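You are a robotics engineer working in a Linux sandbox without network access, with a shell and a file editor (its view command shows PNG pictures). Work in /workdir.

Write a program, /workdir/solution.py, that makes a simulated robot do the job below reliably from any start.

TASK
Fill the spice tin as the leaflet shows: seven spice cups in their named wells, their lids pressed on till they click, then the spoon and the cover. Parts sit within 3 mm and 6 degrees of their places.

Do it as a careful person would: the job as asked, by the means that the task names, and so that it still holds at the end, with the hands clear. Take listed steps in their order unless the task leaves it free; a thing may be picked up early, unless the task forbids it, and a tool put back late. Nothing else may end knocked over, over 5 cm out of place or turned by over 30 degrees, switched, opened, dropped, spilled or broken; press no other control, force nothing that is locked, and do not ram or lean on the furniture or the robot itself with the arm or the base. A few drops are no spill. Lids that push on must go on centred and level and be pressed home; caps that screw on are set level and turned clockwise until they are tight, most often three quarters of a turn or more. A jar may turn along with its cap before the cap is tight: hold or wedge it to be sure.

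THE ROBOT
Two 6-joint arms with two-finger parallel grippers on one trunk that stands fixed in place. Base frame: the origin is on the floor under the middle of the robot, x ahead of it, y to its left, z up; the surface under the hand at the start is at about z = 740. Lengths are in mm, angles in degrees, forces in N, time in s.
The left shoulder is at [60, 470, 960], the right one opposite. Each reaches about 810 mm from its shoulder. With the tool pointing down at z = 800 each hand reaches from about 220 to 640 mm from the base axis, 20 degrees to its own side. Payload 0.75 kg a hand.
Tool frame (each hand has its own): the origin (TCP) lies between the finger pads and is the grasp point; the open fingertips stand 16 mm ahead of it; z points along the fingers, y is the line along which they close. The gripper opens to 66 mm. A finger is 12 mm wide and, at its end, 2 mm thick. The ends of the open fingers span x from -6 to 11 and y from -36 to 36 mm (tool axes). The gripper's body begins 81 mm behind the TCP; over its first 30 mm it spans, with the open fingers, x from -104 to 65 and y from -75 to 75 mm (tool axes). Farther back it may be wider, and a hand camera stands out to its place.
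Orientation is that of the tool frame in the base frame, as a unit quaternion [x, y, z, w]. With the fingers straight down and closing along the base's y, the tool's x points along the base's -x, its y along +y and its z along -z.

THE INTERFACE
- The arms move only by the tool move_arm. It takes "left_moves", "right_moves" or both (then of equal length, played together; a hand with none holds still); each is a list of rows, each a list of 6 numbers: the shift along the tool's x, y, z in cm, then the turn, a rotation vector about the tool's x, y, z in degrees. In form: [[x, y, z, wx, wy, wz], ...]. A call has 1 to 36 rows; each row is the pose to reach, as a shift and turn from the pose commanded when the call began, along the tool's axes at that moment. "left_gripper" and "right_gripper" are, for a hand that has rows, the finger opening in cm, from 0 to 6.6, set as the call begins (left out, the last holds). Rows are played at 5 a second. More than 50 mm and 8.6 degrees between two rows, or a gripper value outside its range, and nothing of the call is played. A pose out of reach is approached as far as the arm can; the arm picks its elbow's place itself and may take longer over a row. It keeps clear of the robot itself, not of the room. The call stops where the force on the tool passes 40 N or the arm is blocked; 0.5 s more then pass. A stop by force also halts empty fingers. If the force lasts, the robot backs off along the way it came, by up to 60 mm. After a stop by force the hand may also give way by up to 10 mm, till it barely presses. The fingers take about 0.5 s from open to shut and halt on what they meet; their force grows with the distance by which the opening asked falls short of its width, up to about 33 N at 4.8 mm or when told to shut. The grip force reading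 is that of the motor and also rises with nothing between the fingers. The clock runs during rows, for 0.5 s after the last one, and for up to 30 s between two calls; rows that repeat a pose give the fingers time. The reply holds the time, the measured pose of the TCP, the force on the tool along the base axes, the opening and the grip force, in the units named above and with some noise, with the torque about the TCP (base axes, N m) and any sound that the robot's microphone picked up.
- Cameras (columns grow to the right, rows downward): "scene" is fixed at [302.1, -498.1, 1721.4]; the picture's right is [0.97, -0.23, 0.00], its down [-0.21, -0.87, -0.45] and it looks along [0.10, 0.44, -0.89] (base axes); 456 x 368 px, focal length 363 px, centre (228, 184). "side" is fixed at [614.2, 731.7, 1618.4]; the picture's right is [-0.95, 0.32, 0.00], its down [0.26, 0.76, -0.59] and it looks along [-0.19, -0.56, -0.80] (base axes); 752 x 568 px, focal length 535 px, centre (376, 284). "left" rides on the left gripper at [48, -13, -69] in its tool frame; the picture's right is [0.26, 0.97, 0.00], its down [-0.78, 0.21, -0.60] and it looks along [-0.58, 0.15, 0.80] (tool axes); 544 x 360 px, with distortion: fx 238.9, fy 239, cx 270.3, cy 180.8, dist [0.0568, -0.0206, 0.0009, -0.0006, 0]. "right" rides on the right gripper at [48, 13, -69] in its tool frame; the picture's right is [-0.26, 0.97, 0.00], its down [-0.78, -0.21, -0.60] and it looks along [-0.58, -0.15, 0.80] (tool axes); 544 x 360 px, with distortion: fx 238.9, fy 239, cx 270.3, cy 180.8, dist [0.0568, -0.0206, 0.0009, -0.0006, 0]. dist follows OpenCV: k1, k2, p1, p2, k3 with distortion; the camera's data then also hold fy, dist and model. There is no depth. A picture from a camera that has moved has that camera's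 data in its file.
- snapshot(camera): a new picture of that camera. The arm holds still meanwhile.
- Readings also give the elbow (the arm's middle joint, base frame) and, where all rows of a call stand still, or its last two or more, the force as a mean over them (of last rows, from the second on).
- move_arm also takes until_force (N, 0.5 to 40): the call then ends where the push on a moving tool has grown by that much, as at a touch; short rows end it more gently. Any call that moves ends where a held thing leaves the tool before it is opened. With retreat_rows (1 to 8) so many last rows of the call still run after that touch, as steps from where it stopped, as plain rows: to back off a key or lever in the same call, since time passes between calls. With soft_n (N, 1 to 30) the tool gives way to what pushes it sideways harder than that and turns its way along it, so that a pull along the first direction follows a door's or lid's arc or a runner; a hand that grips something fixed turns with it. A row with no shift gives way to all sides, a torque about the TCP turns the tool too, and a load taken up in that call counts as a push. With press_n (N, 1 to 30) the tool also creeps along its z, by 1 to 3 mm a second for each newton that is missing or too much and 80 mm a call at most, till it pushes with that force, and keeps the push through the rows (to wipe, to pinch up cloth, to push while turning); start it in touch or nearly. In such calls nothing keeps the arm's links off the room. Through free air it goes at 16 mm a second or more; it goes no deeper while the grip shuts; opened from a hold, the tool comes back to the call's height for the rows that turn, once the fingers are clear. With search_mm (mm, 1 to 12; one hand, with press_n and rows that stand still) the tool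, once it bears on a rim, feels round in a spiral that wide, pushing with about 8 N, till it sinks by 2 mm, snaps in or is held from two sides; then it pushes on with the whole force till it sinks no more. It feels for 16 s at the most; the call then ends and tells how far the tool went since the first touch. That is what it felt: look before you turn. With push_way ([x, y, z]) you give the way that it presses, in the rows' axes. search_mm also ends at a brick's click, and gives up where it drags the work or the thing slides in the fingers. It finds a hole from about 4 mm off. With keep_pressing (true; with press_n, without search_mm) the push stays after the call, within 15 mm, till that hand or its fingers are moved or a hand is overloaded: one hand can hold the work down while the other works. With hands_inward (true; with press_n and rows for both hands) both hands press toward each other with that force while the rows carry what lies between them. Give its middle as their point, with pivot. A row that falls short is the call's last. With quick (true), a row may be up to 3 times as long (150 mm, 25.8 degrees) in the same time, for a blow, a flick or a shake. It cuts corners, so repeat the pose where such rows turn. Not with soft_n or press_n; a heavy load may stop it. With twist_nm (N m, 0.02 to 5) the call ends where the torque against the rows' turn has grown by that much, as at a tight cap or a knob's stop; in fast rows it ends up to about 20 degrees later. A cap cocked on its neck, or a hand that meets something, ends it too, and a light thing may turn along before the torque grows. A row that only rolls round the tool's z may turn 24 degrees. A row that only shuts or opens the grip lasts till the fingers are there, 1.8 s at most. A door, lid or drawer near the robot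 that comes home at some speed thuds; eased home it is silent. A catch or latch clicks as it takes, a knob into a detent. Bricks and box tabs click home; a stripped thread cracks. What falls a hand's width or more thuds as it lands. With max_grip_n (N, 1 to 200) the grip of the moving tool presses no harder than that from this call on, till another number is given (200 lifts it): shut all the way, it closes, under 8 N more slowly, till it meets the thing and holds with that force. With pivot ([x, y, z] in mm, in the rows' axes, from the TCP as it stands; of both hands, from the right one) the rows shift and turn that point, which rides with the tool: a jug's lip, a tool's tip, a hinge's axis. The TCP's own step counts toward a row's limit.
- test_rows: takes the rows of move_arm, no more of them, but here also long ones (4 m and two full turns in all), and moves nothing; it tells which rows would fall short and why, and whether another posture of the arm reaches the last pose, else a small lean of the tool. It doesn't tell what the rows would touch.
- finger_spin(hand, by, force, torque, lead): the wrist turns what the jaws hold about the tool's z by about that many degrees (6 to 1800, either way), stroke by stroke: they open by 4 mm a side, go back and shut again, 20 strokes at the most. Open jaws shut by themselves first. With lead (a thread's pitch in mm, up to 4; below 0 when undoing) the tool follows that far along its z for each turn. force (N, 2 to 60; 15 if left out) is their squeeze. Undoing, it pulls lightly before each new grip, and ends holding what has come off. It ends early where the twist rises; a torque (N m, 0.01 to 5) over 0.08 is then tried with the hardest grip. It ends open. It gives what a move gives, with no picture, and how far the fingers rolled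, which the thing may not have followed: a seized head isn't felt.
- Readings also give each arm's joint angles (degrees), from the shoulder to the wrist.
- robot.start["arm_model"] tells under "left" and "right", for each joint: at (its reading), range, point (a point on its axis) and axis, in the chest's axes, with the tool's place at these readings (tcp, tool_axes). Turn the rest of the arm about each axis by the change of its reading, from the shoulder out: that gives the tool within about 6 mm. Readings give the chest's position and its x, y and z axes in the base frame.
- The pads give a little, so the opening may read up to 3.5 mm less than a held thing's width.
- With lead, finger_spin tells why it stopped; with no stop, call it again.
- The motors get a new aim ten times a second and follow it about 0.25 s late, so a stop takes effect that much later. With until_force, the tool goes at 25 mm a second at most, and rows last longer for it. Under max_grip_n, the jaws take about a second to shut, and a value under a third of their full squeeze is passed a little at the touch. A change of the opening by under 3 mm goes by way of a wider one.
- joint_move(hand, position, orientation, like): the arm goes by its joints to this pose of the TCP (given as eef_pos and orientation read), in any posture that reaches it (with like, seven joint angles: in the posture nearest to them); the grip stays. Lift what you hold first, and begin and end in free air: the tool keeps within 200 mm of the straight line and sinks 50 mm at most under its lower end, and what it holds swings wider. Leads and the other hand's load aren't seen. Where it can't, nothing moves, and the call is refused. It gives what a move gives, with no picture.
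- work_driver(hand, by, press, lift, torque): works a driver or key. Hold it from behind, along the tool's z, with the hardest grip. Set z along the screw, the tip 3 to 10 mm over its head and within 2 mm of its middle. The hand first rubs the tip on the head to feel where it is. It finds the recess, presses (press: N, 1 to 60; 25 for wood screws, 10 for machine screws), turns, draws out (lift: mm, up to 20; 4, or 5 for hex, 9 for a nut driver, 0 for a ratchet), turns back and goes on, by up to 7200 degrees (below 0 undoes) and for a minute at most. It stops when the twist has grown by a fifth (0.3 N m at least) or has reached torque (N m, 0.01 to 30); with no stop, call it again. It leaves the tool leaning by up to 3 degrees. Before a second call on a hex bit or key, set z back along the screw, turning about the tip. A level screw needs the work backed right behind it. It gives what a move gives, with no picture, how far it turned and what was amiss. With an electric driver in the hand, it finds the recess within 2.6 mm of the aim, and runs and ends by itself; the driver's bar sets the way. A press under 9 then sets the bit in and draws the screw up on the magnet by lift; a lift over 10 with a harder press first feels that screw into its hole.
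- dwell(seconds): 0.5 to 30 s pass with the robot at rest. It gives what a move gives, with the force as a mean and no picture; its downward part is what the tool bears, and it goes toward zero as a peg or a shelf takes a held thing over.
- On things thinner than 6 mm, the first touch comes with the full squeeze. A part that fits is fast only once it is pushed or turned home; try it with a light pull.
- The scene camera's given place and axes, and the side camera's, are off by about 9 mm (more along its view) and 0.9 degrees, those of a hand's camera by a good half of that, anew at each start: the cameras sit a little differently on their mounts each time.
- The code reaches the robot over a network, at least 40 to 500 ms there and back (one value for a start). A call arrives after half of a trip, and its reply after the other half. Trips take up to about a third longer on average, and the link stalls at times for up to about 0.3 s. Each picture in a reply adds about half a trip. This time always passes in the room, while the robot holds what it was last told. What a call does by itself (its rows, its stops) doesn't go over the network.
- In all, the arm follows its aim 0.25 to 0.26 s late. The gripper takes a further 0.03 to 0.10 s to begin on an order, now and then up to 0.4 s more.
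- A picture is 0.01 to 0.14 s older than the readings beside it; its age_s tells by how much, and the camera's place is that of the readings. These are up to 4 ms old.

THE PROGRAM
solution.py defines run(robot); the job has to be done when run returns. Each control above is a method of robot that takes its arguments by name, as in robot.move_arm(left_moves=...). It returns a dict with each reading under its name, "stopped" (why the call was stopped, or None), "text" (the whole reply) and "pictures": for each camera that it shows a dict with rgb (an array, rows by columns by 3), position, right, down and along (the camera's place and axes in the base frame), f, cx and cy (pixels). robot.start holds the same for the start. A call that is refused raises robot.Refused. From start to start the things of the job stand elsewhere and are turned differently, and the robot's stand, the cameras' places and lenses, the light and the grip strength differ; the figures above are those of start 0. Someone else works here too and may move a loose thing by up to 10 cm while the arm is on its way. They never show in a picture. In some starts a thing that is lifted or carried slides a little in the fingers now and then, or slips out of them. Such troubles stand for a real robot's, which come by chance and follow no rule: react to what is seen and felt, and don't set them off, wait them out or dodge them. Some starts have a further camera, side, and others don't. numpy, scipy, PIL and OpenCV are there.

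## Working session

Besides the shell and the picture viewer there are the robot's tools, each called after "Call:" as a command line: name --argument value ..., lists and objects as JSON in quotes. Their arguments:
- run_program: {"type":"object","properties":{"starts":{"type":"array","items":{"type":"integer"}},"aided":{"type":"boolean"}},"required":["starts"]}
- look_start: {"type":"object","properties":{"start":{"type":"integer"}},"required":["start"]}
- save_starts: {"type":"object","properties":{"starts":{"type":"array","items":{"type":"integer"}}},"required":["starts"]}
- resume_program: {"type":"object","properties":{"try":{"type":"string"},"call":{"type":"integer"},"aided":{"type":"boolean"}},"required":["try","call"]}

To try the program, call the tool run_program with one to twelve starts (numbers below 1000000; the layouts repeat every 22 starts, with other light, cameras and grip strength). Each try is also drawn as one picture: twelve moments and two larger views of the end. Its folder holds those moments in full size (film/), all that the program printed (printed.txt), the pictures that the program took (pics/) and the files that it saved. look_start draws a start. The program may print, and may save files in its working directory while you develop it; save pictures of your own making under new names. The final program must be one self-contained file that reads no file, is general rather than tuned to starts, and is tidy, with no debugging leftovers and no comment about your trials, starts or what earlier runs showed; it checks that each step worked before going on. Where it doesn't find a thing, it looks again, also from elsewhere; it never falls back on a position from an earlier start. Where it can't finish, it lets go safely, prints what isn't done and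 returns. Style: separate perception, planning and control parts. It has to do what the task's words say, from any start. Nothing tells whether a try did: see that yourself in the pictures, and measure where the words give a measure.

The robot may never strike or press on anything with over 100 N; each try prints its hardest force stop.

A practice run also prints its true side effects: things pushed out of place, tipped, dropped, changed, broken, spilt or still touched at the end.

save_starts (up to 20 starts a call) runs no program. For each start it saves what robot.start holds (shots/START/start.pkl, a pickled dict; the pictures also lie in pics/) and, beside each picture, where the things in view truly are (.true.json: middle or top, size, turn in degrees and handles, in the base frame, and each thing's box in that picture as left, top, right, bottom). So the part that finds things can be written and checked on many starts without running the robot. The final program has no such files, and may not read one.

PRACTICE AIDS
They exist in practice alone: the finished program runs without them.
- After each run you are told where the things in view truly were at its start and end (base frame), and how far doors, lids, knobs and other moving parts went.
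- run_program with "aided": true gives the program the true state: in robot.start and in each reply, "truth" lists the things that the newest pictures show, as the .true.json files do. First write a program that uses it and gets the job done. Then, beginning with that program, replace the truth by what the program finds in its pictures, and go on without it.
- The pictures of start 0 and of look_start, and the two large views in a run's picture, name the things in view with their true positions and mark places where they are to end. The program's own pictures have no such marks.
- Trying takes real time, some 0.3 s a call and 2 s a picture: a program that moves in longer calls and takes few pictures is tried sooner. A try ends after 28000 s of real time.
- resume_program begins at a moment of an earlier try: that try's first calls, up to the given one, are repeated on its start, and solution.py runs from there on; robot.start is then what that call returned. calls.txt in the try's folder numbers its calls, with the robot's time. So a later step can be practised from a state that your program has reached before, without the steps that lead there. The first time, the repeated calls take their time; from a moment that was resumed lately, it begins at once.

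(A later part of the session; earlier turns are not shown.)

```bash
cd /workdir && cat src/25_fit.py src/30_tin.py
```

```text
# ======================================================================================================================
# Perception: fitting a known shape to the edges in a picture
# ======================================================================================================================

Fit = namedtuple("Fit", "pose support seen information")


def tint(colours):
    """Colour coordinates that hardly change with the brightness of the light."""
    log = np.log(np.asarray(colours, np.float32) + 12)
    return np.stack([log[..., 0] - log[..., 1], log[..., 1] - log[..., 2], 0.35 * log.mean(-1)], axis=-1)


def colour_shares(image, colours):
    """For each of the colours, how surely each pixel shows it rather than another of them, or none."""
    tints = tint(image)
    odds = np.array([np.exp(-(norm(tints - tint(colour)) / 0.14) ** 2) for colour in colours])
    return odds / (odds.sum(0) + 0.002)


def disc_mean(image, radius, hole=-1):
    """The mean over a disc, or over a ring, round each pixel."""
    steps = np.arange(-int(radius), int(radius) + 1)
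    distance = np.hypot(*np.meshgrid(steps, steps))
    kernel = ((distance <= radius) & (distance > hole)).astype(np.float32)
    return cv2.filter2D(image.astype(np.float32), -1, kernel / kernel.sum())


def largest_patch(mask):
    _, labels = cv2.connectedComponents(cv2.morphologyEx(mask.astype(np.uint8), cv2.MORPH_OPEN, np.ones((3, 3))))
    return labels == 1 + np.argmax(np.bincount(labels.ravel(), minlength=2)[1:])


def spread(level, height, tilt_degrees, turn_degrees=0.01):
    """How far a pose may be off, in each of its six ways."""
    return np.array([level, level, height, tilt_degrees * DEG, tilt_degrees * DEG, turn_degrees * DEG])


def nearest_edges(view, edges, free, scale, inside=None):
    """Seeks each expected edge along its normal. Gives the pixels found, the normals and a weight (-1: covered).

    With `inside`, the edge sought is where that colour ends.
    """
    pixels = view.project(edges)
    along, pixels = unit(pixels[:, 1] - pixels[:, 0]), pixels[:, 0]
    across = along[:, ::-1] * [-1, 1]
    reach = np.ceil(3 + 2.5 * scale)
    offsets = np.arange(-reach, reach + 0.1, 0.5)
    places = pixels[:, None] + across[:, None] * offsets[:, None]
    colours = sum(sample(view.image, places + k * along[:, None]) for k in (-1, 0, 1)) / 3
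    if inside is None:
        slope = 2 * norm(gaussian_filter1d(colours, 1.1, axis=1, order=1))
    else:
        likeness = np.exp(-(norm(tint(colours) - tint(inside)[:, None]) / 0.16) ** 2)
        slope = -150 * gaussian_filter1d(likeness, 2.0, axis=1, order=1)
    before, peak, after = slope[:, :-2], slope[:, 1:-1], slope[:, 2:]
    found = offsets[1:-1] + 0.25 * np.clip((before - after) / np.minimum(before - 2 * peak + after, -1e-6), -1, 1)
    strength = np.where((peak > before) & (peak >= after) & (peak > 3), peak, 0)
    best = np.arange(len(edges)), np.argmax(strength * np.exp(-(found / (2.8 * scale)) ** 2), axis=1)
    weight = np.where(sample(free, places).min(1) > 0.99, np.minimum(strength[best] / 15, 1), -1)
    return pixels + across * found[best][:, None], across, weight


def fit_edges(view, edges, guess, doubt, free=None, scales=(1.2, 0.8, 0.5, 0.4), inside=None):
    """The pose near `guess` at which a shape's edges lie on those of the picture. `doubt` is a spread.

    Also tells which share of the edges can be seen, and which share of those was found.
    """
    x, prior = np.zeros(6), np.diag(doubt ** -2.0)
    for scale in scales:
        pixels, across, weight = nearest_edges(view, guess.nudged(x)(edges), view.free if free is None else free,
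                                               scale, inside)

        def misses(nudge):
            return np.sum((view.project(guess.nudged(nudge)(edges[:, 0])) - pixels) * across, axis=1)

        J = slopes(misses, x)
        base = misses(x) - J @ x
        for _ in range(6):
            trust = np.maximum(weight, 0) / (1 + ((base + J @ x) / scale) ** 2) ** 2
            information = J.T @ (J * trust[:, None]) + prior
            x = -np.linalg.solve(information, J.T @ (trust * base))
    seen = weight >= 0
    found = (weight > 0) & (abs(base + J @ x) < 0.7)
    return Fit(guess.nudged(x), found.sum() / max(seen.sum(), 1), seen.mean(), information)


def plan_grid(centre, reach, cell):
    """Points of a square grid on the table, x along the first axis."""
    steps = np.arange(-round(reach / cell), round(reach / cell) + 1) * cell
    x, y = np.meshgrid(centre[0] + steps, centre[1] + steps, indexing="ij")
    return np.dstack([x, y, np.full_like(x, TABLE)])


def sight_line(points, eye, height):
    """Where the lines from the points to the eye pass a level."""
    return points + (eye - points) * (height - points[..., 2:]) / (eye[2] - points[..., 2:])


def hidden_by(points, eye, foot, radius, height):
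    """Which points an upright cylinder hides from the eye."""
    start, run = (points - foot)[..., :2], (sight_line(points, eye, foot[2] + height) - points)[..., :2]
    share = np.clip(-np.sum(start * run, -1) / np.maximum(np.sum(run * run, -1), 1e-9), 0, 1)
    return (points[..., 2] < foot[2] + height - 1) & (norm(start + run * share[..., None]) < radius)


def ring_map(view, grid, rings, free):
    """For each point of a plan grid, how plainly the picture has edges along these level circles round it (to 1)."""
    cell, total = grid[1, 0, 0] - grid[0, 0, 0], 0
    for radius, height in rings:
        pixels = view.project(grid + UP * height)
        plan = cv2.GaussianBlur(sample(view.image, pixels), (0, 0), 0.6)
        shown = cv2.erode(sample(free, pixels), np.ones((3, 3)))
        gx, gy = cv2.Sobel(plan, -1, 0, 1) / 8, cv2.Sobel(plan, -1, 1, 0) / 8
        gain = shown / (cv2.blur(np.sum(gx * gx + gy * gy, -1), (5, 5)) + 12)
        steps = np.arange(-int(radius / cell) - 3, int(radius / cell) + 4)
        x, y = np.meshgrid(steps, steps, indexing="ij")
        band, angle = np.exp(-(np.hypot(x, y) - radius / cell) ** 2), 2 * np.arctan2(y, x)
        for field, pattern in ((np.sum(gx * gx - gy * gy, -1), np.cos(angle)), (2 * np.sum(gx * gy, -1), np.sin(angle))):
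            total = total + cv2.filter2D(field * gain, -1, band * pattern / band.sum(), borderType=cv2.BORDER_CONSTANT)
    return total / len(rings)


# ======================================================================================================================
# Perception: the tin, and each arm's calibration by it
# ======================================================================================================================

def tin_edges(eye, filled):
    """The tin's edges that show from `eye` (in its frame), with cups in the wells named in `filled`."""
    parts = [circles(RIM_RINGS), circles(SOCKET_RINGS, SOCKET)]
    for name, well in WELLS.items():
        if name in filled:
            parts.append(circles(CUP.rings, well + UP * WELL_FLOOR)[::2])
        else:
            floor = circles(((LABEL_RADIUS, WELL_FLOOR), (WELL_RADIUS, WELL_FLOOR)), well)
            shows = norm((sight_line(floor[:, 0], eye, WELL_TOP) - well)[:, :2]) < WELL_RADIUS - 1
            parts += [floor[shows], circles(WELL_RINGS, well)]
    edges = np.vstack(parts)
    for name in filled:
        edges = edges[~hidden_by(edges[:, 0], eye, WELLS[name] + UP * WELL_FLOOR, CUP.radius + 1, CUP.height)]
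    return edges


def spot_tin(view, around, reach, filled):
    """The tin's rough pose, from the pattern of its seven colours, and how well that pattern matches."""
    cell, border = 3.0, 23
    grid, maps = plan_grid(around, reach + cell * border, cell), []
    for name, share in zip(WELLS, colour_shares(view.image, [*LABEL_COLOURS.values(), WOOD_COLOUR])):
        pixels = view.project(grid + UP * (42 if name in filled else 10))
        maps.append(disc_mean(sample((share - 0.25) * view.free, pixels), 24 / cell))
    size, best = len(grid) - 2 * border, (-np.inf, None)
    for turn in np.arange(0, 360, 5) * DEG:
        corners = border + np.round(np.array(list(WELLS.values())) @ rot_z(turn).T / cell).astype(int)
        total = sum(m[i:i + size, j:j + size] for m, (i, j, _) in zip(maps, corners))
        if total.max() > best[0]:
            i, j = np.unravel_index(total.argmax(), total.shape)
            best = total.max(), Pose(grid[i + border, j + border], rot_z(turn))
    return best[1], best[0]


def fit_labels(view, guess, doubt, filled):
    """Betters a rough pose of the tin by the outlines of the labels in its empty wells."""
    eye, edges, colours = guess.inverse()(view.camera.p), [], []
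    for name in set(WELLS) - set(filled):
        well = WELLS[name]
        label, brim = circle(LABEL_RADIUS - 0.5, WELL_FLOOR, well), circle(WELL_RADIUS - 0.5, WELL_TOP, well)
        edges.append(np.vstack([label[norm((sight_line(label[:, 0], eye, WELL_TOP) - well)[:, :2]) < WELL_RADIUS],
                                brim[norm((sight_line(brim[:, 0], eye, WELL_FLOOR) - well)[:, :2]) < LABEL_RADIUS]]))
        pixels = view.project(guess(well + 17 * ring(40) + UP * WELL_FLOOR))
        shown = sample(view.image, pixels)[sample(view.free, pixels) > 0.99]
        colours += [np.median(shown, axis=0) if len(shown) else LABEL_COLOURS[name]] * len(edges[-1])
    if not colours:
        return guess
    return fit_edges(view, np.vstack(edges), guess, doubt, scales=(4, 2.5, 1.5, 1), inside=np.array(colours)).pose


def fit_tin(view, guess, doubt, filled=(), **options):
    return fit_edges(view, tin_edges(guess.inverse()(view.camera.p), filled), guess, doubt, **options)


def find_tin(view, around, reach, doubt, filled=()):
    """Seeks the tin within `reach` of a point. Gives its fit, or None."""
    guess, match = spot_tin(view, around, reach, filled)
    if match < 0.6:
        return None
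    for _ in range(2):
        guess = fit_labels(view, guess, doubt, filled)
    fit = fit_tin(view, guess, doubt, filled, scales=(3, 2, 1.2, 0.8, 0.5, 0.4)[0 if filled else 2:])
    return fit if fit.support > 0.45 and fit.seen > 0.3 else None


def track_tin(view, last, filled, free=None):
    """Fits the tin within a few millimetres of its last pose. Gives None if it isn't there."""
    doubt = spread(4, 2, 0.5, 3)
    fits = [fit_tin(view, last, doubt, filled, free=free)]
    if fits[0].support < 0.65:
        fits += [fit_tin(view, last.shifted(shift), doubt, filled, free=free, scales=(3, 2, 1.2, 0.8, 0.5, 0.4))
                 for shift in np.vstack([ring(3) * 2, ring(6) * 5])]
    fit = max(fits, key=lambda f: f.support)
    return fit if fit.support > 0.45 and fit.seen > 0.1 else None


CALIBRATION_DOUBT = np.r_[np.array([0.001, 0.5, 0.5, 3, 3, 3]) * DEG, [5] * 3, [0.5 * DEG] * 3]
POSTURE_NOISE = spread(0.25, 0.25, 0.06, 0.06)


def whitener(fit):
    """The matrix that scales a miss of the fitted pose to units of its uncertainty."""
    return np.linalg.cholesky(np.linalg.inv(np.linalg.inv(fit.information) + np.diag(POSTURE_NOISE ** 2))).T


def fit_fingers(views):
    """Finds the tool by its fingers, which alone stay sharp in the mean of several views."""
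    mean = copy.copy(views[-1])
    mean.image = np.mean([view.image for view in views], axis=0)
    mean.refresh()
    return mean, fit_edges(mean, finger_edges(mean.opening), mean.tool, spread(3, 3, 0.7, 0.7),
                           free=np.ones_like(mean.free), scales=(5, 2.5, 1, 0.5))


def calibrate(calibration, sightings):
    """Finds the errors that make all (view, fit) pairs show one level tin on the table, and the fingers in place.

    Gives the tin's pose and how many of the pairs agree with it. The waist's offset can't be told and stays zero.
    """
    shown = [(view.q, view.camera.inverse() @ fit.pose, whitener(fit)) for view, fit in sightings]
    guess = levelled(sightings[-1][1].pose)
    doubt = np.r_[CALIBRATION_DOUBT, spread(100, 0.3, 0.01, 20)]

    def misses(x, fingers):
        trial, tin = Calibration(calibration.hand, (x * doubt)[:12]), guess.nudged((x * doubt)[12:])
        return np.concatenate([weight @ tin.step_to(trial.camera(q) @ pose) for q, pose, weight in shown]
                              + [weight @ Pose().step_to(trial.mount @ pose) for pose, weight in fingers] + [x])

    def solve(x, loss, fingers=()):
        result = least_squares(misses, x, loss=loss, f_scale=2.5, x_scale="jac", max_nfev=50, args=(fingers,))
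        calibration.set((result.x * doubt)[:12])
        return result

    best = solve(solve(np.zeros(18), "soft_l1").x, "cauchy")
    mean, fit = fit_fingers([view for view, _ in sightings])
    if fit.support > 0.8:
        best = solve(best.x, "cauchy", [(mean.camera.inverse() @ fit.pose, whitener(fit))])
    return guess.nudged((best.x * doubt)[12:]), int(np.sum(norm(best.fun[:6 * len(shown)].reshape(-1, 6)) < 8))


def match_waists(calibrations, tins):
    """Sets both waists' offsets so that the arms agree on the tin's pose, and gives that pose."""
    def turned(hand, angle):
        return Pose(shoulder(hand), rot_z(angle)) @ Pose(-shoulder(hand)) @ tins[hand]

    def misses(angles):
        step = turned("left", angles[0]).step_to(turned("right", angles[1]))
        return np.r_[step[:2] / 2, step[5] / (0.5 * DEG), angles / (1.5 * DEG)]

    result = least_squares(misses, np.zeros(2))
    angles = result.x if norm(result.fun) < 4.5 else np.zeros(2)      # otherwise the tin was moved in between
    for hand, angle in zip(HANDS, angles):
        calibrations[hand].set(calibrations[hand].errors + np.eye(12)[0] * -SIDE[hand] * angle)
    return turned("left", angles[0])
```

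```bash
cd /workdir && cat src/35_spot.py src/40_world.py
```

```text
# ======================================================================================================================
# Perception: the loose parts
# ======================================================================================================================

SPICE_TINTS = {"garam masala": (0.41, 0.30, 1.65), "cardamom": (-0.08, 0.53, 1.76), "chilli": (0.90, 0.19, 1.68),
               "turmeric": (0.18, 0.85, 1.81), "mace": (0.52, 0.62, 1.74), "coriander": (0.20, 0.44, 1.82),
               "mustard": (0.17, 0.04, 1.57), "black salt": (0.14, -0.01, 1.9), "poppy seed": (0.01, 0.07, 1.93)}

Spot = namedtuple("Spot", "score point")


def tint_at(views, points):
    """The typical tint at the points, over the views that show them."""
    shown = [sample(v.image, v.project(points))[plain_sight(v, points, v.free, 1.3)] for v in views]
    return np.median(tint(np.vstack(shown)), axis=0) if sum(map(len, shown)) else np.zeros(3)


def plain_sight(view, points, free, slant=0.9):
    """Which points a view shows uncovered and from well above."""
    rays = view.camera.p - points
    return (sample(free, view.project(points)) > 0.99) & (norm(rays[..., :2]) < slant * rays[..., 2])


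class Table:
    """The table top: its tint in each hand's camera, and its outline."""

    def __init__(self, tints, views, centre):
        self.tints, self.grid = tints, plan_grid(centre, 800, 8.0)
        seen = np.array([plain_sight(view, self.grid, view.free, 1.3) for view in views])
        bare = np.array([sample(self.bare(view), view.project(self.grid)) for view in views])
        self.seen, self.bare_share = seen.any(0), np.sum(bare * seen, 0) / np.maximum(seen.sum(0), 1)
        points = self.grid[largest_patch(self.bare_share > 0.5)]
        self.outline = points[cv2.convexHull(points[:, :2].astype(np.float32), returnPoints=False).ravel()]

    def bare(self, view):
        """How much each pixel looks like the table, from 0 to 1. Sheen may pale the table part of the way to grey."""
        own = self.tints[view.calibration.hand][:2]
        paler, change = -unit(own), tint(cv2.GaussianBlur(view.image, (0, 0), 0.7))[..., :2] - own
        off = np.maximum(change @ paler, abs(change @ [paler[1], -paler[0]]))
        return np.clip((0.2 - off) / 0.06, 0, 1).astype(np.float32)

    def backs(self, view, grid):
        """Which points of a level grid the view shows against the table."""
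        corners = sight_line(self.outline, view.camera.p, grid[0, 0, 2]) - grid[0, 0]
        corners = np.round(corners[:, 1::-1] / (grid[1, 0, 0] - grid[0, 0, 0])).astype(np.int32)
        return cv2.fillPoly(np.zeros(grid.shape[:2], np.float32), [corners], 1)

    def from_edge(self, point):
        return cv2.pointPolygonTest(self.outline[:, :2].astype(np.float32), (float(point[0]), float(point[1])), True)


def spot(view, shape, table, around, reach, least=0.2):
    """The places within `reach` of a point where the view seems to show this shape standing on the table."""
    cell = np.clip(norm(view.camera.p - at_height(around, shape.rings[0][1])) / 260, 0.6, 1.3)
    grid, bare = plan_grid(around, reach + shape.radius + 25, cell), table.bare(view) * view.free
    score = ring_map(view, grid, shape.rings, view.free)
    for inner, outer, height, against, in_favour in shape.patches:
        pixels = view.project(grid + UP * height)
        counts = table.backs(view, grid + UP * height) if in_favour > against else 1
        seen, share = (disc_mean(sample(image, pixels) * counts, outer / cell, inner / cell)
                       for image in (view.free, bare))
        score = score * np.clip((share / np.maximum(seen, 0.01) - against) / (in_favour - against), 0, 1)
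    rays = view.camera.p - grid
    score *= (norm((grid - around)[..., :2]) < reach) & (norm(rays[..., :2]) < 1.1 * rays[..., 2])
    peaks = (score > least) & (score == maximum_filter(score, int(12 / cell)))
    return sorted((s for s in map(Spot, score[peaks], grid[peaks]) if table.from_edge(s.point) > -8),
                  key=lambda s: -s.score)


def spot_in_all(views, shape, table):
    """The places that the views agree on, the surest first."""
    seen = [spot(v, shape, table, v.camera.p, v.camera.p[2] - TABLE) for v in views]
    rated, kept = [], []
    for candidate in itertools.chain(*seen):
        outline = candidate.point + circles(shape.rings)[:, 0]
        votes = [max([s.score for s in spots if norm(s.point - candidate.point) < 9], default=0) for spots in seen]
        voters = sum(vote > 0 or plain_sight(v, outline, v.free).mean() > 0.9 for v, vote in zip(views, votes))
        rated.append(Spot((sum(votes) + 0.3 * candidate.score) / (voters + 0.8), candidate.point))
    for candidate in sorted(rated, key=lambda s: -s.score):
        if all(norm(candidate.point - other.point) > 1.7 * shape.radius for other in kept):
            kept.append(candidate)
    return kept


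def spice_tint(views, foot):
    """The tint of a cup's spice. Beyond 0.9 a yellow's depth tells more of the camera than of the spice."""
    surface = foot + np.vstack([ring(20) * radius for radius in (5, 10, 14)]) + UP * 38
    return np.minimum(tint_at(views, surface), [np.inf, 0.9, np.inf])


def fit_part(view, shape, foot, reach, rises=(0,), doubt=spread(2, 2, 0.01), free=None):
    """Fits an upright part whose foot is within `reach` of a point, and higher by about one of the `rises`."""
    free = view.free if free is None else free
    size = max(radius for radius, _ in shape.rings)
    grid = plan_grid(foot, reach + size + 4, 0.5 + size / 200) + UP * (foot[2] - TABLE)
    scores = np.array([ring_map(view, grid + UP * rise, shape.rings, free) for rise in rises])
    k, i, j = np.unravel_index(np.argmax(np.where(norm(grid - foot) <= reach, scores, -9)), scores.shape)
    return fit_edges(view, circles(shape.rings), Pose(grid[i, j] + UP * rises[k]), doubt, free, (1.5, 1, 0.6, 0.4))


def bowl_bearing(view, foot):
    """The way that the spoon's bowl is widest, from a view straight down on it and its wooden stand."""
    grid = plan_grid(foot, 21, 0.5) + UP * 6
    wood = tint_at([view], foot + ring(40) * 19.5 + UP * 6)
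    steel = tint(sample(view.image, view.project(grid)))[..., 0] < wood[0] - 0.22
    points = grid[largest_patch(steel & (norm((grid - foot)[..., :2]) < 20))][:, :2]
    return bearing(np.linalg.eigh(np.cov(points.T))[1][:, 1]) if len(points) > 200 else None


def seen_past(view, shape, part):
    """The pixels that a held part leaves free. Lids and the cover are mostly of glass."""
    pose, knob = view.tool @ part, shape.solids[-1]
    if shape is COVER:
        window = view.free - view.without(pose(ring(40) * 93 + UP * 70))
        return window * view.without(pose(cylinder(knob[0], 24) + UP * 70))
    return view.without(pose(cylinder(knob[0] + 1, knob[1])))


def fit_held(view, shape, part):
    """Measures anew the pose of a part in the fingers (in the tool frame), as it may slide or swivel between them."""
    if shape is SPOON:
        return part
    top = UP * shape.height
    foot = (view.tool @ part)(top) - top
    if shape is LID:      # its knob stands clear of the fingers, but is too small to show a height or a tilt
        fit = fit_part(view, shape, foot, 4, doubt=spread(3, 0.01, 0.01), free=np.ones_like(view.free))
    else:
        fit = fit_part(view, shape, foot, 6, rises=(-9, -6, -3, 0, 3), doubt=spread(3, 3, 5))
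    return view.tool.inverse() @ fit.pose if fit.support > 0.5 else part


# ======================================================================================================================
# Perception: what stands where
# ======================================================================================================================

@dataclass(eq=False)
class Thing:
    name: str
    shape: Shape
    foot: np.ndarray
    tint: np.ndarray = None       # of a cup's spice
    bowl: float = None            # the bearing of the spoon's width

    def __str__(self):
        return self.name + " cup" if self.shape is CUP else self.name


class World:
    """The table as last seen, and how far the tin is filled."""

    def __init__(self):
        self.tin = None
        self.things = []              # those that stand on the table
        self.filled, self.lidded = [], []
        self.has_spoon = self.has_cover = False
        self.table = None
        self.leaflet = None           # the x of its lower edge and the y of its ends

    def all_of(self, shape):
        return [thing for thing in self.things if thing.shape is shape]

    def named(self, name):
        return next((thing for thing in self.things if thing.name == name), None)

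    def missing(self):
        names = [name for name in [*WELLS, "spoon", "cover"] if not self.named(name)]
        return names + ["lid"] * (len(WELLS) - len(self.all_of(LID)))

    def undone(self):
        return (["the %s cup is not in its well" % name for name in WELLS if name not in self.filled]
                + ["the %s cup has no lid on" % name for name in WELLS if name not in self.lidded]
                + ["the spoon is not in its socket"] * (not self.has_spoon)
                + ["the cover is not on"] * (not self.has_cover))

    def room_at(self, point, but=None):
        """The distance from a point to the nearest thing on the table."""
        return min([norm((point - self.tin.p)[:2]) - TIN_RADIUS]
                   + [norm((point - t.foot)[:2]) - t.shape.radius for t in self.things if t is not but])

    def solids(self):
        """Upright cylinders (x, y, radius, top) that enclose all that is on the table."""
        stacks = [(thing.foot, thing.shape.solids) for thing in self.things]
        stacks += [(self.tin.p, ((TIN_RADIUS, 21),)), (self.tin(SOCKET), ((11, 74) if self.has_spoon else (9, 40),))]
        stacks += [(self.tin(WELLS[name] + UP * WELL_FLOOR), CUP.solids) for name in self.filled]
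        stacks += [(self.tin(WELLS[name] + UP * LID_SEAT), LID.solids) for name in self.lidded]
        return np.array([[*foot[:2], radius, foot[2] + height] for foot, solids in stacks for radius, height in solids])

    def take_stock(self, views, table_tints):
        """Finds the table, the parts and the leaflet in a set of views."""
        self.table, self.things = Table(table_tints, views, self.tin.p), []
        kinds = (("cover", COVER, 1, 0.35), ("other", CUP, 12, 0.6), ("spoon", SPOON, 1, 0.5), ("lid", LID, 7, 0.42))
        found = [(s, kind) for kind in kinds for s in spot_in_all(views, kind[1], self.table)]
        for (score, foot), (name, shape, count, least) in sorted(found, key=lambda f: (f[1][1] is not COVER,
                                                                                       -f[0].score)):
            if score > least and len(self.all_of(shape)) < count and self.room_at(foot) > shape.radius - 12:
                self.things.append(Thing(name, shape, foot, spice_tint(views, foot)))
        self.name_cups()
        self.find_leaflet()

    def name_cups(self):
        cups, names = self.all_of(CUP), list(SPICE_TINTS)
        unlike = np.reshape([[norm(cup.tint - SPICE_TINTS[name]) for name in names] for cup in cups], (-1, len(names)))
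        for i, j in zip(*linear_sum_assignment(np.minimum(unlike, 0.4) ** 2)):
            if unlike[i, j] < min(0.4, unlike[i].min() + 0.1):
                cups[i].name = names[j]

    def find_leaflet(self):
        """It stands behind the tin, where no table shows."""
        grid = self.table.grid
        offset = grid - self.tin.p
        behind = (offset[..., 0] > TIN_RADIUS) & (offset[..., 0] < 300) & (abs(offset[..., 1]) < 400)
        for thing in self.things:
            behind &= norm(grid - thing.foot) > thing.shape.radius + 20
        paper = grid[largest_patch(behind & (self.table.bare_share < 0.2)) & self.table.seen]
        if len(paper) < 60:
            paper = self.tin.p + np.array([[150, -250, 0], [150, 250, 0]])
        front = paper[paper[:, 0] < paper[:, 0].min() + 70]
        self.leaflet = front[:, 0].min() - 4, front[:, 1].min() - 4, front[:, 1].max() + 4

    def sighting(self, thing, view, reach):
        """Where a view shows the thing, within `reach` of its last place; or None."""
        if thing.foot[2] > TABLE + 2:
            fit = fit_part(view, thing.shape, thing.foot, 10)
            return fit.pose.p if fit.support > 0.55 else None
        spots = spot(view, thing.shape, self.table, thing.foot, reach, least=0.35 if reach < 30 else 0.65)
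        return next((s.point for s in spots if self.could_be(thing, s.point, [view])), None)

    def follow_changes(self, view):
        """Takes note of things that a view shows to have been moved."""
        for thing in self.things:
            in_sight = plain_sight(view, thing.foot + circles(thing.shape.rings)[:, 0], view.free).mean() > 0.6
            if in_sight and self.sighting(thing, view, 10) is None:
                foot = self.sighting(thing, view, 125)
                thing.foot = thing.foot if foot is None else foot

    def could_be(self, thing, foot, views):
        """Whether a part of the thing's shape, seen at this place, is that very thing."""
        if thing.shape is CUP:
            seen = spice_tint(views, foot)
            return (norm((foot - self.tin.p)[:2]) > TIN_RADIUS
                    and min(self.all_of(CUP), key=lambda cup: norm(cup.tint - seen)) is thing)
        return self.room_at(foot, but=thing) > thing.shape.radius - 20
```

```bash
cd /workdir && cat src/50_paths.py src/55_plan.py
```

```text
# ======================================================================================================================
# Planning: paths, and places to look from
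# ======================================================================================================================

CRUISE = 112.0      # an empty hand clears everything on the table at this height


def swung(hand, point, swing, lean):
    """The tool at a point, its lean swung inward from the arm's own bearing."""
    return Pose(point, tool_axes(bearing(point - shoulder(hand)) - SIDE[hand] * swing, lean))


def rest_pose(hand):
    return swung(hand, np.array([330, SIDE[hand] * 500, 1040.0]), 60 * DEG, 10 * DEG)


def reachable(hand, pose):
    return in_range(inverse(hand, pose))


def aloft(pose):
    return pose.shifted(UP * max(0, TABLE + CRUISE - pose(hand_points(66))[:, 2].min()))


def straight_path(hand, start, goal, step=25):
    turn = start.step_to(goal)[3:]
    return [inverse(hand, Pose(start.p + (goal.p - start.p) * s, start.R @ rot(turn * s)))
            for s in eased(max(norm(goal.p - start.p) / step, norm(turn) / (5 * DEG)))]


def travel_path(hand, start, goal):
    """Takes an empty hand up, across by its joints, and down."""
    up, over = aloft(start), aloft(goal)
    a, b = inverse(hand, up), inverse(hand, over)
    shares = eased(max(norm(over.p - up.p) / 38, abs(b - a).max() / (7 * DEG)))
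    return (straight_path(hand, start, up) + [inverse(hand, aloft(forward(hand, a + (b - a) * s))) for s in shares]
            + straight_path(hand, over, goal))


def lookouts(view, centre, sideways, heights):
    """The views that this camera would have from safe poses on the robot's side of a point."""
    hand, views = view.calibration.hand, []
    for dx, dy, height, swing, lean in itertools.product(range(-280, 30, 50), sideways, heights,
                                                         (15, 45, 80, 120), (0, 15, 30, 45, 58)):
        pose = swung(hand, at_height(centre + [dx, SIDE[hand] * dy, 0], height), swing * DEG, lean * DEG)
        body = pose(HAND_BODY)
        if body[:, 0].min() > 170 and body[:, 2].min() > TABLE + CRUISE + 15 and reachable(hand, pose):
            views.append(view.foreseen_from(pose))
    return views


def shortest_round(start, views):
    """The views' tool poses, each the nearest to the one before."""
    poses, left = [start], [view.tool for view in views]
    while left:
        poses.append(left.pop(np.argmin([norm(poses[-1].step_to(p) * np.repeat([1, 300], 3)) for p in left])))
    return poses[1:]


def survey_poses(view, centre, points, earlier, count, height):
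    """Poses that between them show the most of those points that the earlier views have shown least."""
    free = cv2.erode(view.free, np.ones((41, 41)))
    views = lookouts(view, centre, range(-60, 560, 75), [height])
    shown = np.array([plain_sight(v, points, free) for v in views])
    worth, chosen = 0.2 ** sum((plain_sight(v, points, free) for v in earlier), np.zeros(len(points))), []
    for _ in range(count):
        best = np.argmax(shown @ worth)
        worth = np.where(shown[best], 0.2 * worth, worth)
        chosen.append(views[best])
    return shortest_round(view.tool, chosen)


def overhead_pose(mounts, point):
    """A hand, and a pose for it, that have its camera straight over a point."""
    for lean, swing, hand in itertools.product((24, 14, 33, 43, 6, 52), (20, 45, 70, 100, 130), mounts):
        axes = swung(hand, point, swing * DEG, lean * DEG).R
        pose = aloft(Pose(point - axes @ mounts[hand].p, axes))
        if reachable(hand, pose):
            return hand, pose
    return None, None


def calibration_poses(view, centre, count):
    """Poses that show the tin, and between them tell the most about the arm's errors."""
    hand, marks, options = view.calibration.hand, at_height(centre, 15) + np.vstack([ring(12) * 100, ring(6) * 55]), []
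    for v in lookouts(view, centre, range(-100, 260, 50), (150, 210, 280)):
        ray = v.camera.p - at_height(centre, 15)
        if sample(v.free, v.project(marks)).mean() > 0.8 and norm(ray[:2]) < 0.9 * ray[2]:
            seen = v.camera.inverse() @ Pose(centre)
            J = slopes(lambda x: Pose(centre).step_to(Calibration(hand, x).camera(v.q) @ seen), view.calibration.errors)
            J = J * CALIBRATION_DOUBT / (POSTURE_NOISE[:, None] * max(1, norm(ray) / 220) ** 2)
            options.append((v, J.T @ J))
    known, chosen = np.eye(12), []
    for _ in range(min(count, len(options))):
        v, gain = options.pop(np.argmin([np.trace(np.linalg.inv(known + gain)) for _, gain in options]))
        known += gain
        chosen.append(v)
    return shortest_round(view.tool, chosen)


# ======================================================================================================================
# Planning: which hand takes a part, how it holds it, and the way it carries it
# ======================================================================================================================

PLATFORM_FRONT, PLATFORM_TOP = 180.0, 838.0       # the robot's own base plate
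LEANS = np.array([6, 14, 22, 28, 33, 38, 43, 50, 57]) * DEG
SWINGS = np.r_[12:90:6, 90:181:15, -12:-90:-6, -90:-170:-15] * DEG
HOVER = 85.0                                      # how far over a grip the hand looks and arrives

# Where a part is to go: its foot there (in the tin's frame, if `in_tin`), and how deep it sinks in on the way.
Place = namedtuple("Place", "foot entry in_tin")

# One hand's carrying of a part: the lean of the fingers, and the bearing of that lean at either end.
Leg = namedtuple("Leg", "cost hand lean pick_head put_head place")
NO_LEG = Leg(np.inf, *[None] * 5)


def grip_pose(shape, foot, head, lean):
    axes = tool_axes(head, lean)
    middle = foot + UP * (shape.grip.tip + shape.grip.depth * np.cos(lean) + 6 * np.sin(lean))
    return Pose(middle - axes @ [3, 0, 16 - shape.grip.depth], axes)


@dataclass
class Hold:
    """A thing in the fingers, and the leg that it is on."""
    thing: Thing
    leg: Leg
    part: Pose      # its foot, in the tool frame

    def corners(self):
        return self.part(cylinder(*self.thing.shape.solids[0]))

    def tool_at(self, foot):
        """The tool's pose at the end of the leg, with the thing upright and its foot at this point."""
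        axes = tool_axes(self.leg.put_head, self.leg.lean)
        axes = rot(np.cross(axes @ self.part.R[:, 2], UP)) @ axes
        return Pose(foot - axes @ self.part.p, axes)


def swing_of(hand, point, head):
    return wrap(SIDE[hand] * (bearing(point - shoulder(hand)) - head))


def cheapest(legs):
    return min(legs, key=lambda leg: leg.cost, default=NO_LEG)


class Planner:
    """Plans for the world as it stands at one moment."""

    def __init__(self, world):
        self.world, self.solids, self.known = world, world.solids(), {}

    def foot_of(self, place):
        return self.world.tin(place.foot) if place.in_tin else place.foot

    def clearance(self, points, but=None):
        """Each point's distance from the surroundings, leaving out what stands right at `but`."""
        solids = self.solids if but is None else self.solids[norm(self.solids[:, :2] - but[:2]) > 5]
        x, y, z = points.T
        beside = norm(points[:, None, :2] - solids[:, :2]) - solids[:, 2]
        front, low, high = self.world.leaflet
        return np.min([np.maximum(beside, z[:, None] - solids[:, 3]).min(1), z - TABLE,
                       np.maximum(x - PLATFORM_FRONT, z - PLATFORM_TOP) - 5,
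                       np.max([front + 0.45 * (z - TABLE) - x, low - y, y - high], axis=0)], axis=0)

    def stance_cost(self, hand, shape, foot, head, lean, opening):
        """How awkward a grip is: the nearer to joint limits and to other things, the more. Infinite if it can't be."""
        key = hand, shape.grip, tuple(foot), head, lean, opening
            self.known[key] = np.inf
            pose = grip_pose(shape, foot, head, lean)
            if reachable(hand, pose):
                q = np.array([inverse(hand, pose), inverse(hand, aloft(pose.shifted(UP * HOVER)))])
                slack = np.minimum(q - JOINT_LOW, JOINT_HIGH - q).min(0)
                gaps = self.clearance(pose(hand_points(opening)), but=foot)
                gap = min(gaps.min(), gaps[-len(HAND_BODY):].min() - 6)
                if slack.min() > 0 and gap > 1:
                    self.known[key] = 20 / (gap + 1) + 3 * np.sum(np.exp(-slack / (8 * DEG)))

    def head_choices(self, hand, thing, start, end):
        """The heads to pick and to put with, and an extra cost for each pair of them."""
        if thing.bowl is None:
            picks, puts = (bearing(foot - shoulder(hand)) - SIDE[hand] * SWINGS for foot in (start, end))
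            return picks, puts, 0
        # Shut on its flat sides the spoon turns to suit the fingers; its edges have to be met squarely.
        quarters, slants = np.array([(k, s) for k in range(4) for s in (range(-30, 31, 10) if k % 2 == 0 else [0])]).T
        extra = np.where((quarters[:, None] - np.arange(4)) % 2, np.inf, (4 * (quarters % 2) + abs(slants) / 15)[:, None])
        return (thing.bowl + (90 * quarters + slants) * DEG, bearing(self.world.tin.R[:, 0]) + np.arange(4) * 90 * DEG,
                extra)

    def direct(self, thing, place, start=None, hands=HANDS):
        """The best single leg for a thing."""
        start, end, grip, legs = thing.foot if start is None else start, self.foot_of(place), thing.shape.grip, []
        for hand in hands:
            if norm((np.array([start, end]) - shoulder(hand))[:, :2]).max() > 780:
                continue
            picks, puts, extra = self.head_choices(hand, thing, start, end)
            a, b = swing_of(hand, start, picks)[:, None], swing_of(hand, end, puts)
            extra = extra + np.where(a * b > 0, 0.4 * (abs(a) + abs(b)) + 3 * (a < 0), np.inf)
            for lean in LEANS:
                cost = extra + ((lean - 24 * DEG) / (14 * DEG)) ** 2 + np.add.outer(
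                    [self.stance_cost(hand, thing.shape, start, head, lean, grip.wide) for head in picks],
                    [self.stance_cost(hand, thing.shape, end, head, lean, grip.loose) for head in puts])
                i, j = np.unravel_index(cost.argmin(), cost.shape)
                legs.append(Leg(cost[i, j], hand, lean, picks[i], puts[j], place))
        return cheapest(legs)

    def free_spots(self, thing):
        """Places on the table with room for a thing."""
        world, radius = self.world, thing.shape.radius
        return [foot for foot in plan_grid(world.tin.p, 560, 20.0).reshape(-1, 3)
                if foot[0] < world.leaflet[0] - radius - 30 and world.table.from_edge(foot) > radius + 18
                and world.room_at(foot, but=thing) > radius + 22]

    def relay(self, thing, place):
        """The first of two legs: to a spot on the table from which the thing can be taken on."""
        spots, legs = self.free_spots(thing), []
        first = min(HANDS, key=lambda hand: norm(thing.foot - shoulder(hand)))
        for second in HANDS:
            def awkwardness(foot):
                stretch = sum((norm((foot - shoulder(hand))[:2]) - 480) ** 2 for hand in (first, second))
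                return stretch / 200 + 0.2 * norm(foot - thing.foot) - min(self.world.room_at(foot, thing), 80)

            for foot in sorted(spots, key=awkwardness)[:12:3]:
                onward = self.direct(thing, place, foot, [second])
                if onward.cost < np.inf:
                    leg = self.direct(thing, Place(foot, 0, False), hands=[first])
                    legs.append(leg._replace(cost=leg.cost + onward.cost))
        return cheapest(legs)

    def route(self, thing, place):
        """The leg to do next for a thing: straight to its place, or else to a spot on the way."""
        leg = self.direct(thing, place)
        return leg if leg.cost < 25 or thing.shape in (SPOON, COVER) else cheapest([leg, self.relay(thing, place)])

    def towing(self, thing, place):
        """A leg that slides the tin by one of its cups, just far enough for the thing to be put in, and that cup."""
        world = self.world
        for length in range(20, 130, 15):
            options = []
            for shift in ring(18) * length:
                moved = copy.copy(world)
                moved.tin = world.tin.shifted(shift - 8 * unit(shift))
                ways = world.tin.p + np.outer([0.5, 1], shift)
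                if (all(norm((ways - t.foot)[:, :2]).min() > TIN_RADIUS + t.shape.radius + 8 for t in world.things)
                        and world.table.from_edge(ways[1]) > TIN_RADIUS and ways[1, 0] < world.leaflet[0] - TIN_RADIUS - 20):
                    options.append((Planner(moved).route(thing, place).cost, shift))
            for cost, shift in sorted(options, key=lambda option: option[0]):
                cups = [Thing(name, CUP, world.tin(WELLS[name] + UP * WELL_FLOOR)) for name in world.filled]
                for cup in cups if cost < np.inf else []:
                    leg = self.sliding(cup, shift)
                    if leg.cost < np.inf:
                        return leg, cup
        return NO_LEG, None

    def sliding(self, cup, shift):
        """The best leg that shifts a cup without turning it."""
        legs = []
        for hand, swing, lean in itertools.product(HANDS, SWINGS[SWINGS > 0], LEANS):
            head = bearing(cup.foot - shoulder(hand)) - SIDE[hand] * swing
            if reachable(hand, grip_pose(CUP, cup.foot + shift, head, lean)):
                cost = lean + self.stance_cost(hand, CUP, cup.foot, head, lean, CUP.grip.wide)
                legs.append(Leg(cost, hand, lean, head, head, Place(cup.foot + shift, 0, False)))
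        return cheapest(legs)

    def onward(self, leg, thing, place):
        """The leg under way, led to a place anew with the grip that it has."""
        end = self.foot_of(place)
        side = swing_of(leg.hand, thing.foot, leg.pick_head)
        heads = self.head_choices(leg.hand, thing, end, end)[1]
        heads = heads[(swing_of(leg.hand, end, heads) * side > 0)
                      & ((thing.bowl is None) | (abs(wrap(heads - leg.put_head, np.pi)) < 45 * DEG))]
        return cheapest(leg._replace(place=place, put_head=head, cost=0.4 * abs(swing_of(leg.hand, end, head))
                                     + self.stance_cost(leg.hand, thing.shape, end, head, leg.lean, thing.shape.grip.loose))
                        for head in heads)

    def next_lid(self, hand):
        """The lid to fetch next and its well, so that few lids have to change hands, and `hand` goes on if it can."""
        lids, names = self.world.all_of(LID), [name for name in self.world.filled if name not in self.world.lidded]
        legs = [[self.direct(lid, lid_place(name)) for name in names] for lid in lids]
        costs = np.minimum([[leg.cost for leg in row] for row in legs], 30)
        i, j = min(zip(*linear_sum_assignment(costs)),
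                   key=lambda pair: costs[pair] + 10 * (legs[pair[0]][pair[1]].hand != hand))
        return lids[i], names[j]

    def carry_path(self, hand, start, goal, opening, load):
        """Carries a load (its corners in the tool frame) upright, and no higher than need be, to over a pose."""
        wrists = [pose([0, 0, -HAND_LENGTH]) - shoulder(hand) for pose in (start, goal)]
        a, b = (np.array([bearing(w), norm(w[:2]), wrap(bearing(pose.R[:, 0]) - bearing(w))])
                for w, pose in zip(wrists, (start, goal)))
        points = np.vstack([hand_points(opening)[::2], load])
        lowest, best = start(load)[:, 2].min() - TABLE, (-np.inf, None)
        for height, pull in sorted(itertools.product(range(58, 140, 10), (0, 50, 100, 160, -50)),
                                   key=lambda choice: choice[0] + 0.25 * abs(choice[1])):
            poses = []
            for s in eased(max((norm(goal.p - start.p) + 2 * abs(pull)) / 28, abs(b - a)[::2].sum() / (6 * DEG))):
                around, out, swing = a + (b - a) * s
                axes = rot_z(around + swing - a[0] - a[2]) @ start.R
                wrist = heading(around) * (out - 4 * s * (1 - s) * pull) + UP * (wrists[0][2] + height - lowest)
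                poses.append(Pose(shoulder(hand) + wrist + axes[:, 2] * HAND_LENGTH, axes))
            gap = min(self.clearance(pose(points)).min() - 20 * (not reachable(hand, pose)) for pose in poses)
            best = max(best, (gap, poses), key=lambda option: option[0])
            if gap > 10:
                break
        return straight_path(hand, start, Pose(np.r_[start.p[:2], best[1][0].p[2]], start.R), 15) + [
            inverse(hand, pose) for pose in best[1]]


def cup_place(name):
    return Place(WELLS[name] + UP * WELL_FLOOR, 14, True)


def lid_place(name):
    return Place(WELLS[name] + UP * LID_SEAT, 5, True)


SPOON_PLACE, COVER_PLACE = Place(SOCKET + UP * 12, 22, True), Place(UP * 14, 15, True)
```

```bash
cd /workdir && cat src/60_arm.py src/65_scout.py
```

```text
# ======================================================================================================================
# Control: one soft arm
# ======================================================================================================================

class Setback(Exception):
    """A step did not work; it may be tried again."""


class Impasse(Exception):
    """The job can't go on."""


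class Arm:
    """Moves one arm so that it arrives in spite of its joints' sag and friction. All poses are calibrated ones."""

    SMALLEST_TURN = np.array([0.04, 0.08, 0.1, 0.1, 0.1, 0.3]) * DEG

    def __init__(self, robot, hand):
        self.robot, self.hand, self.calibration = robot, hand, Calibration(hand)
        self.aim = None                   # the joint angles of the pose last commanded
        self.in_step = False              # whether the robot is known to hold that very aim
        self.bias = np.zeros((2, 6))      # what the model of sag and friction has been found to miss
        self.load = 0.0                   # the weight in the fingers, N
        self.sounds = []
        self.take(robot.start)

    def take(self, reply):
        """Keeps a reply's readings; the finely read TCP sharpens the coarsely read joint angles."""
        q = np.radians(np.delete(reply[self.hand + "_joint angles"], 2))
        J, miss = jacobian(self.hand, q), reply[self.hand + "_eef_pos"] - forward(self.hand, q).p
        self.reading = q + np.linalg.solve(J.T @ J + np.eye(6) * (5 / DEG) ** 2, J.T @ miss)
        self.opening = reply[self.hand + "_gripper_width"]
        self.force = np.array(reply[self.hand + "_contact_force"])
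        if reply.get("heard"):
            self.sounds.append(str(reply["heard"]))

    @property
    def q(self):
        return self.reading + self.calibration.offset

    @property
    def pose(self):
        return forward(self.hand, self.q)

    def heard(self, sound):
        return any(sound in heard for heard in self.sounds)

    def look(self):
        return View(self.robot.snapshot(camera=self.hand)["pictures"][self.hand], self.calibration, self.opening)

    def get_in_step(self):
        """Rows count from the commanded pose, which only a move to an absolute pose makes known. Needs free air."""
        if not self.in_step:
            pose = forward(self.hand, self.reading).shifted(5 * UP)
            aim = inverse(self.hand, pose)
            self.take(self.robot.joint_move(hand=self.hand, position=pose.p.tolist(),
                                            orientation=Rotation.from_matrix(pose.R).as_quat().tolist(),
                                            like=np.insert(aim / DEG, 2, 0).tolist()))
            self.aim, self.in_step = aim, True

    def play(self, aims, opening=None, **options):
        """Commands a list of joint aims, cut into rows and calls of lawful length."""
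        steps = []
        for a, b in zip([self.aim] + list(aims), aims):
            step = forward(self.hand, a).step_to(forward(self.hand, b))
            count = int(max(norm(step[:3]) / 44, norm(step[3:]) / (7.5 * DEG))) + 1
            steps += list(np.linspace(a, b, count + 1)[1:])
        if opening is not None:
            options[self.hand + "_gripper"] = opening / 10
        for part in np.array_split(steps, (len(steps) + 35) // 36):
            origin = forward(self.hand, self.aim)
            rows = [origin.step_to(forward(self.hand, q)) / np.repeat([10, DEG], 3) for q in part]
            reply = self.robot.move_arm(**{self.hand + "_moves": np.round(rows, 5).tolist()}, **options)
            self.take(reply)
            self.aim = part[-1]
            if reply["stopped"]:
                self.aim, self.in_step = self.reading, False
                raise Setback("the move stopped: %s" % reply["stopped"])

    def bend(self, q, force, point=(0, 0, 0)):
        """How far the joints give to a force on the tool."""
        return jacobian(self.hand, q, point).T @ force / STIFFNESS

    def lag(self, q):
        """How far each joint sags, and how far it trails its aim through friction."""
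        arm_lever = (2 * UPPER_ARM * np.sin(q[1] + UPPER_ARM_BEND) + 1.2 * FOREARM * np.sin(q[1] + q[2])
                     + 77 * np.sin(q[1] + q[2] + q[4])) / 1000
        hand_lever = np.sin(q[1] + q[2]) * np.sin(q[3]) * np.sin(q[4])
        sag = np.array([0, 1.63 * arm_lever, 0.53, -0.6 * hand_lever, 0, 0]) * DEG + self.bend(q, -self.load * UP)
        return sag, np.array([0.31, 0.14 + 0.87 * arm_lever, 0.45, 0.13, 0.12, 0.3]) * DEG

    def follow(self, path, learn=True, **options):
        """Goes along a list of joint angles. `learn` is for moves that end in free air.

        A joint that turns is aimed ahead by its friction; one that is to stay is aimed where it is.
        """
        goal, way, aims = self.reading, np.zeros(6), []
        for q in np.array(path) - self.calibration.offset:
            turns = (abs(q - goal) > self.SMALLEST_TURN) | ((q - goal) * way > 0)
            way, goal = np.where(turns, np.sign(q - goal), way), np.where(turns, q, goal)
            sag, trail = self.lag(goal) + self.bias
            aims.append(goal - sag + trail * way)
        self.play(aims, **options)
        if learn:
            self.bias += 0.06 * np.clip(self.reading - goal, -0.5 * DEG, 0.5 * DEG) * [abs(way), -way]

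    def line(self, goal, step=20, **options):
        self.follow(straight_path(self.hand, self.pose, goal, step), **options)

    def travel(self, goal, **options):
        self.follow(travel_path(self.hand, self.pose, goal), **options)

    def settle(self, goal, within, point=(0, 0, 0)):
        """Goes to a pose, and corrects until a point that rides with the tool is that near its place."""
        for _ in range(3):
            self.line(goal)
            if norm((self.pose(point) - goal(point)) * [1, 1, 0.3]) < within:
                break

    def lower(self, goal):
        """Goes down to a pose in short steps, unless something is in the way. Tells how far short the tool stays."""
        drop = self.pose.p[2] - goal.p[2]
        for left in np.linspace(drop, 0, int(abs(drop) / 11) + 2)[1:]:
            self.line(goal.shifted(UP * left), step=5, learn=False)
            if self.pose.p[2] - goal.p[2] > left + 3:
                break
        return self.pose.p[2] - goal.p[2]

    def press(self, force):
        """Adds to the downward push."""
        self.play([self.aim + self.bend(self.q, -force * UP)] * 2)

    def relax(self):
        """Takes any push off, so that the tool stays where it is."""
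        self.follow([self.q] * 2, learn=False)

    def set_fingers(self, opening, squeeze=200):
        self.play([self.aim], opening=opening, max_grip_n=squeeze)


# ======================================================================================================================
# Control: looking about
# ======================================================================================================================

class Rig:
    """The two arms. One works at a time, while the other rests out of its way."""

    def __init__(self, robot):
        self.arms = {hand: Arm(robot, hand) for hand in HANDS}
        self.arm = self.arms["left"]

    def rest(self):
        self.arm.get_in_step()
        self.arm.travel(rest_pose(self.arm.hand), opening=66)

    def use(self, hand):
        if hand != self.arm.hand:
            self.rest()
            self.arm = self.arms[hand]
        self.arm.get_in_step()
        return self.arm


class Scout:
    """Carries the hand cameras over the table and keeps the world up to date."""

    UNCALIBRATED = spread(30, 20, 5, 10)

    def __init__(self, rig, world):
        self.rig, self.world = rig, world
        self.last_view = {}

    def look_from(self, hand, pose):
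        arm = self.rig.use(hand)
        arm.travel(pose, opening=66)
        self.last_view[hand] = arm.look()
        return self.last_view[hand]

    def seek_tin(self, hand, doubt):
        """Looks from one place after another until the tin shows. Gives that view and its fit."""
        for y, x in itertools.product((60, -40, 160), (450, 380, 520)):
            pose = swung(hand, np.array([x, y + SIDE[hand] * 110, 1010.0]), 15 * DEG, 35 * DEG)
            if reachable(hand, pose):
                view = self.look_from(hand, pose)
                fit = find_tin(view, [x + 70, y], 280, doubt, self.world.filled)
                if fit:
                    return view, fit
        raise Setback("the tin is not to be seen")

    def calibrate_arm(self, hand):
        """Calibrates an arm by views of the tin. Gives the tin's pose and those views."""
        for count in (7, 8, 10):
            view, fit = self.seek_tin(hand, self.UNCALIBRATED)
            views = [view] + [self.look_from(hand, pose) for pose in calibration_poses(view, fit.pose.p, count)]
            fits = [fit] + [find_tin(v, fit.pose.p, 150, self.UNCALIBRATED) for v in views[1:]]
            tin, agreeing = calibrate(view.calibration, [pair for pair in zip(views, fits) if pair[1]])
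            if agreeing >= 6:
                return tin, refreshed(views)
        raise Setback("the views of the %s camera don't agree" % hand)

    def survey(self, hand, centre, points, earlier, count, height):
        """Views of those of the points that lie within a hand's range."""
        points = points[norm((points - shoulder(hand))[:, :2]) < 780] + 20 * UP
        if not len(points):
            return []
        poses = survey_poses(self.last_view[hand], centre, points, earlier, count, height)
        return [self.look_from(hand, pose) for pose in poses]

    def survey_side(self, hand, centre, earlier, height):
        points = centre + np.array([[x, SIDE[hand] * y, 0] for x in range(-290, 260, 36) for y in range(0, 600, 40)])
        return self.survey(hand, centre, points, earlier, 6, height)

    def get_bearings(self):
        """Calibrates both arms, and finds all the parts."""
        world, tins, table_tints, views = self.world, {}, {}, []
        for hand in reversed(HANDS):
            tins[hand], own = self.calibrate_arm(hand)
            table_tints[hand] = tint_at(own, tins[hand].p + ring(60) * 145)
            views += own + self.survey_side(hand, tins[hand].p, own, 260)
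        world.tin = levelled(match_waists({hand: arm.calibration for hand, arm in self.rig.arms.items()}, tins))
        world.take_stock(refreshed(views), table_tints)
        for hand, height in (("left", 210), ("right", 210), ("right", 300), ("left", 300)):
            if world.missing():
                views += self.survey_side(hand, world.tin.p, views, height)
                world.take_stock(views, table_tints)

    def find_tin_again(self):
        self.world.tin = levelled(self.seek_tin(self.rig.arm.hand, spread(10, 2, 0.5, 5))[1].pose)

    def find_again(self, thing):
        """Looks for a thing ever farther from where it was last known to be."""
        world, views = self.world, []
        near, far = sorted(HANDS, key=lambda hand: norm(thing.foot - shoulder(hand)))
        for hand, reach, count, height in ((near, 120, 3, 190), (far, 200, 3, 230), (near, 700, 8, 260),
                                           (far, 700, 8, 260)):
            points = plan_grid(thing.foot, reach, 30.0).reshape(-1, 3)
            points = points[[world.table.from_edge(point) > -40 for point in points]]
            views += self.survey(hand, world.tin.p, points, views, count, height)
            for score, foot in spot_in_all(views, thing.shape, world.table):
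                if score > 0.4 and world.could_be(thing, foot, views):
                    thing.foot = foot
                    return
        raise Impasse("the %s is not to be found" % thing)

    def measure_bowl(self, spoon):
        """Finds which way the spoon faces in its stand."""
        hands = sorted(HANDS, key=lambda hand: norm(spoon.foot - shoulder(hand)))
        hand, pose = overhead_pose({hand: self.rig.arms[hand].calibration.mount for hand in hands}, spoon.foot)
        if hand is None:
            raise Impasse("the spoon is out of reach")
        view = self.look_from(hand, pose)
        foot = self.world.sighting(spoon, view, 125)
        if foot is None:
            self.find_again(spoon)
        else:
            spoon.foot, spoon.bowl = foot, bowl_bearing(view, foot) if norm(foot - spoon.foot) < 20 else None
```

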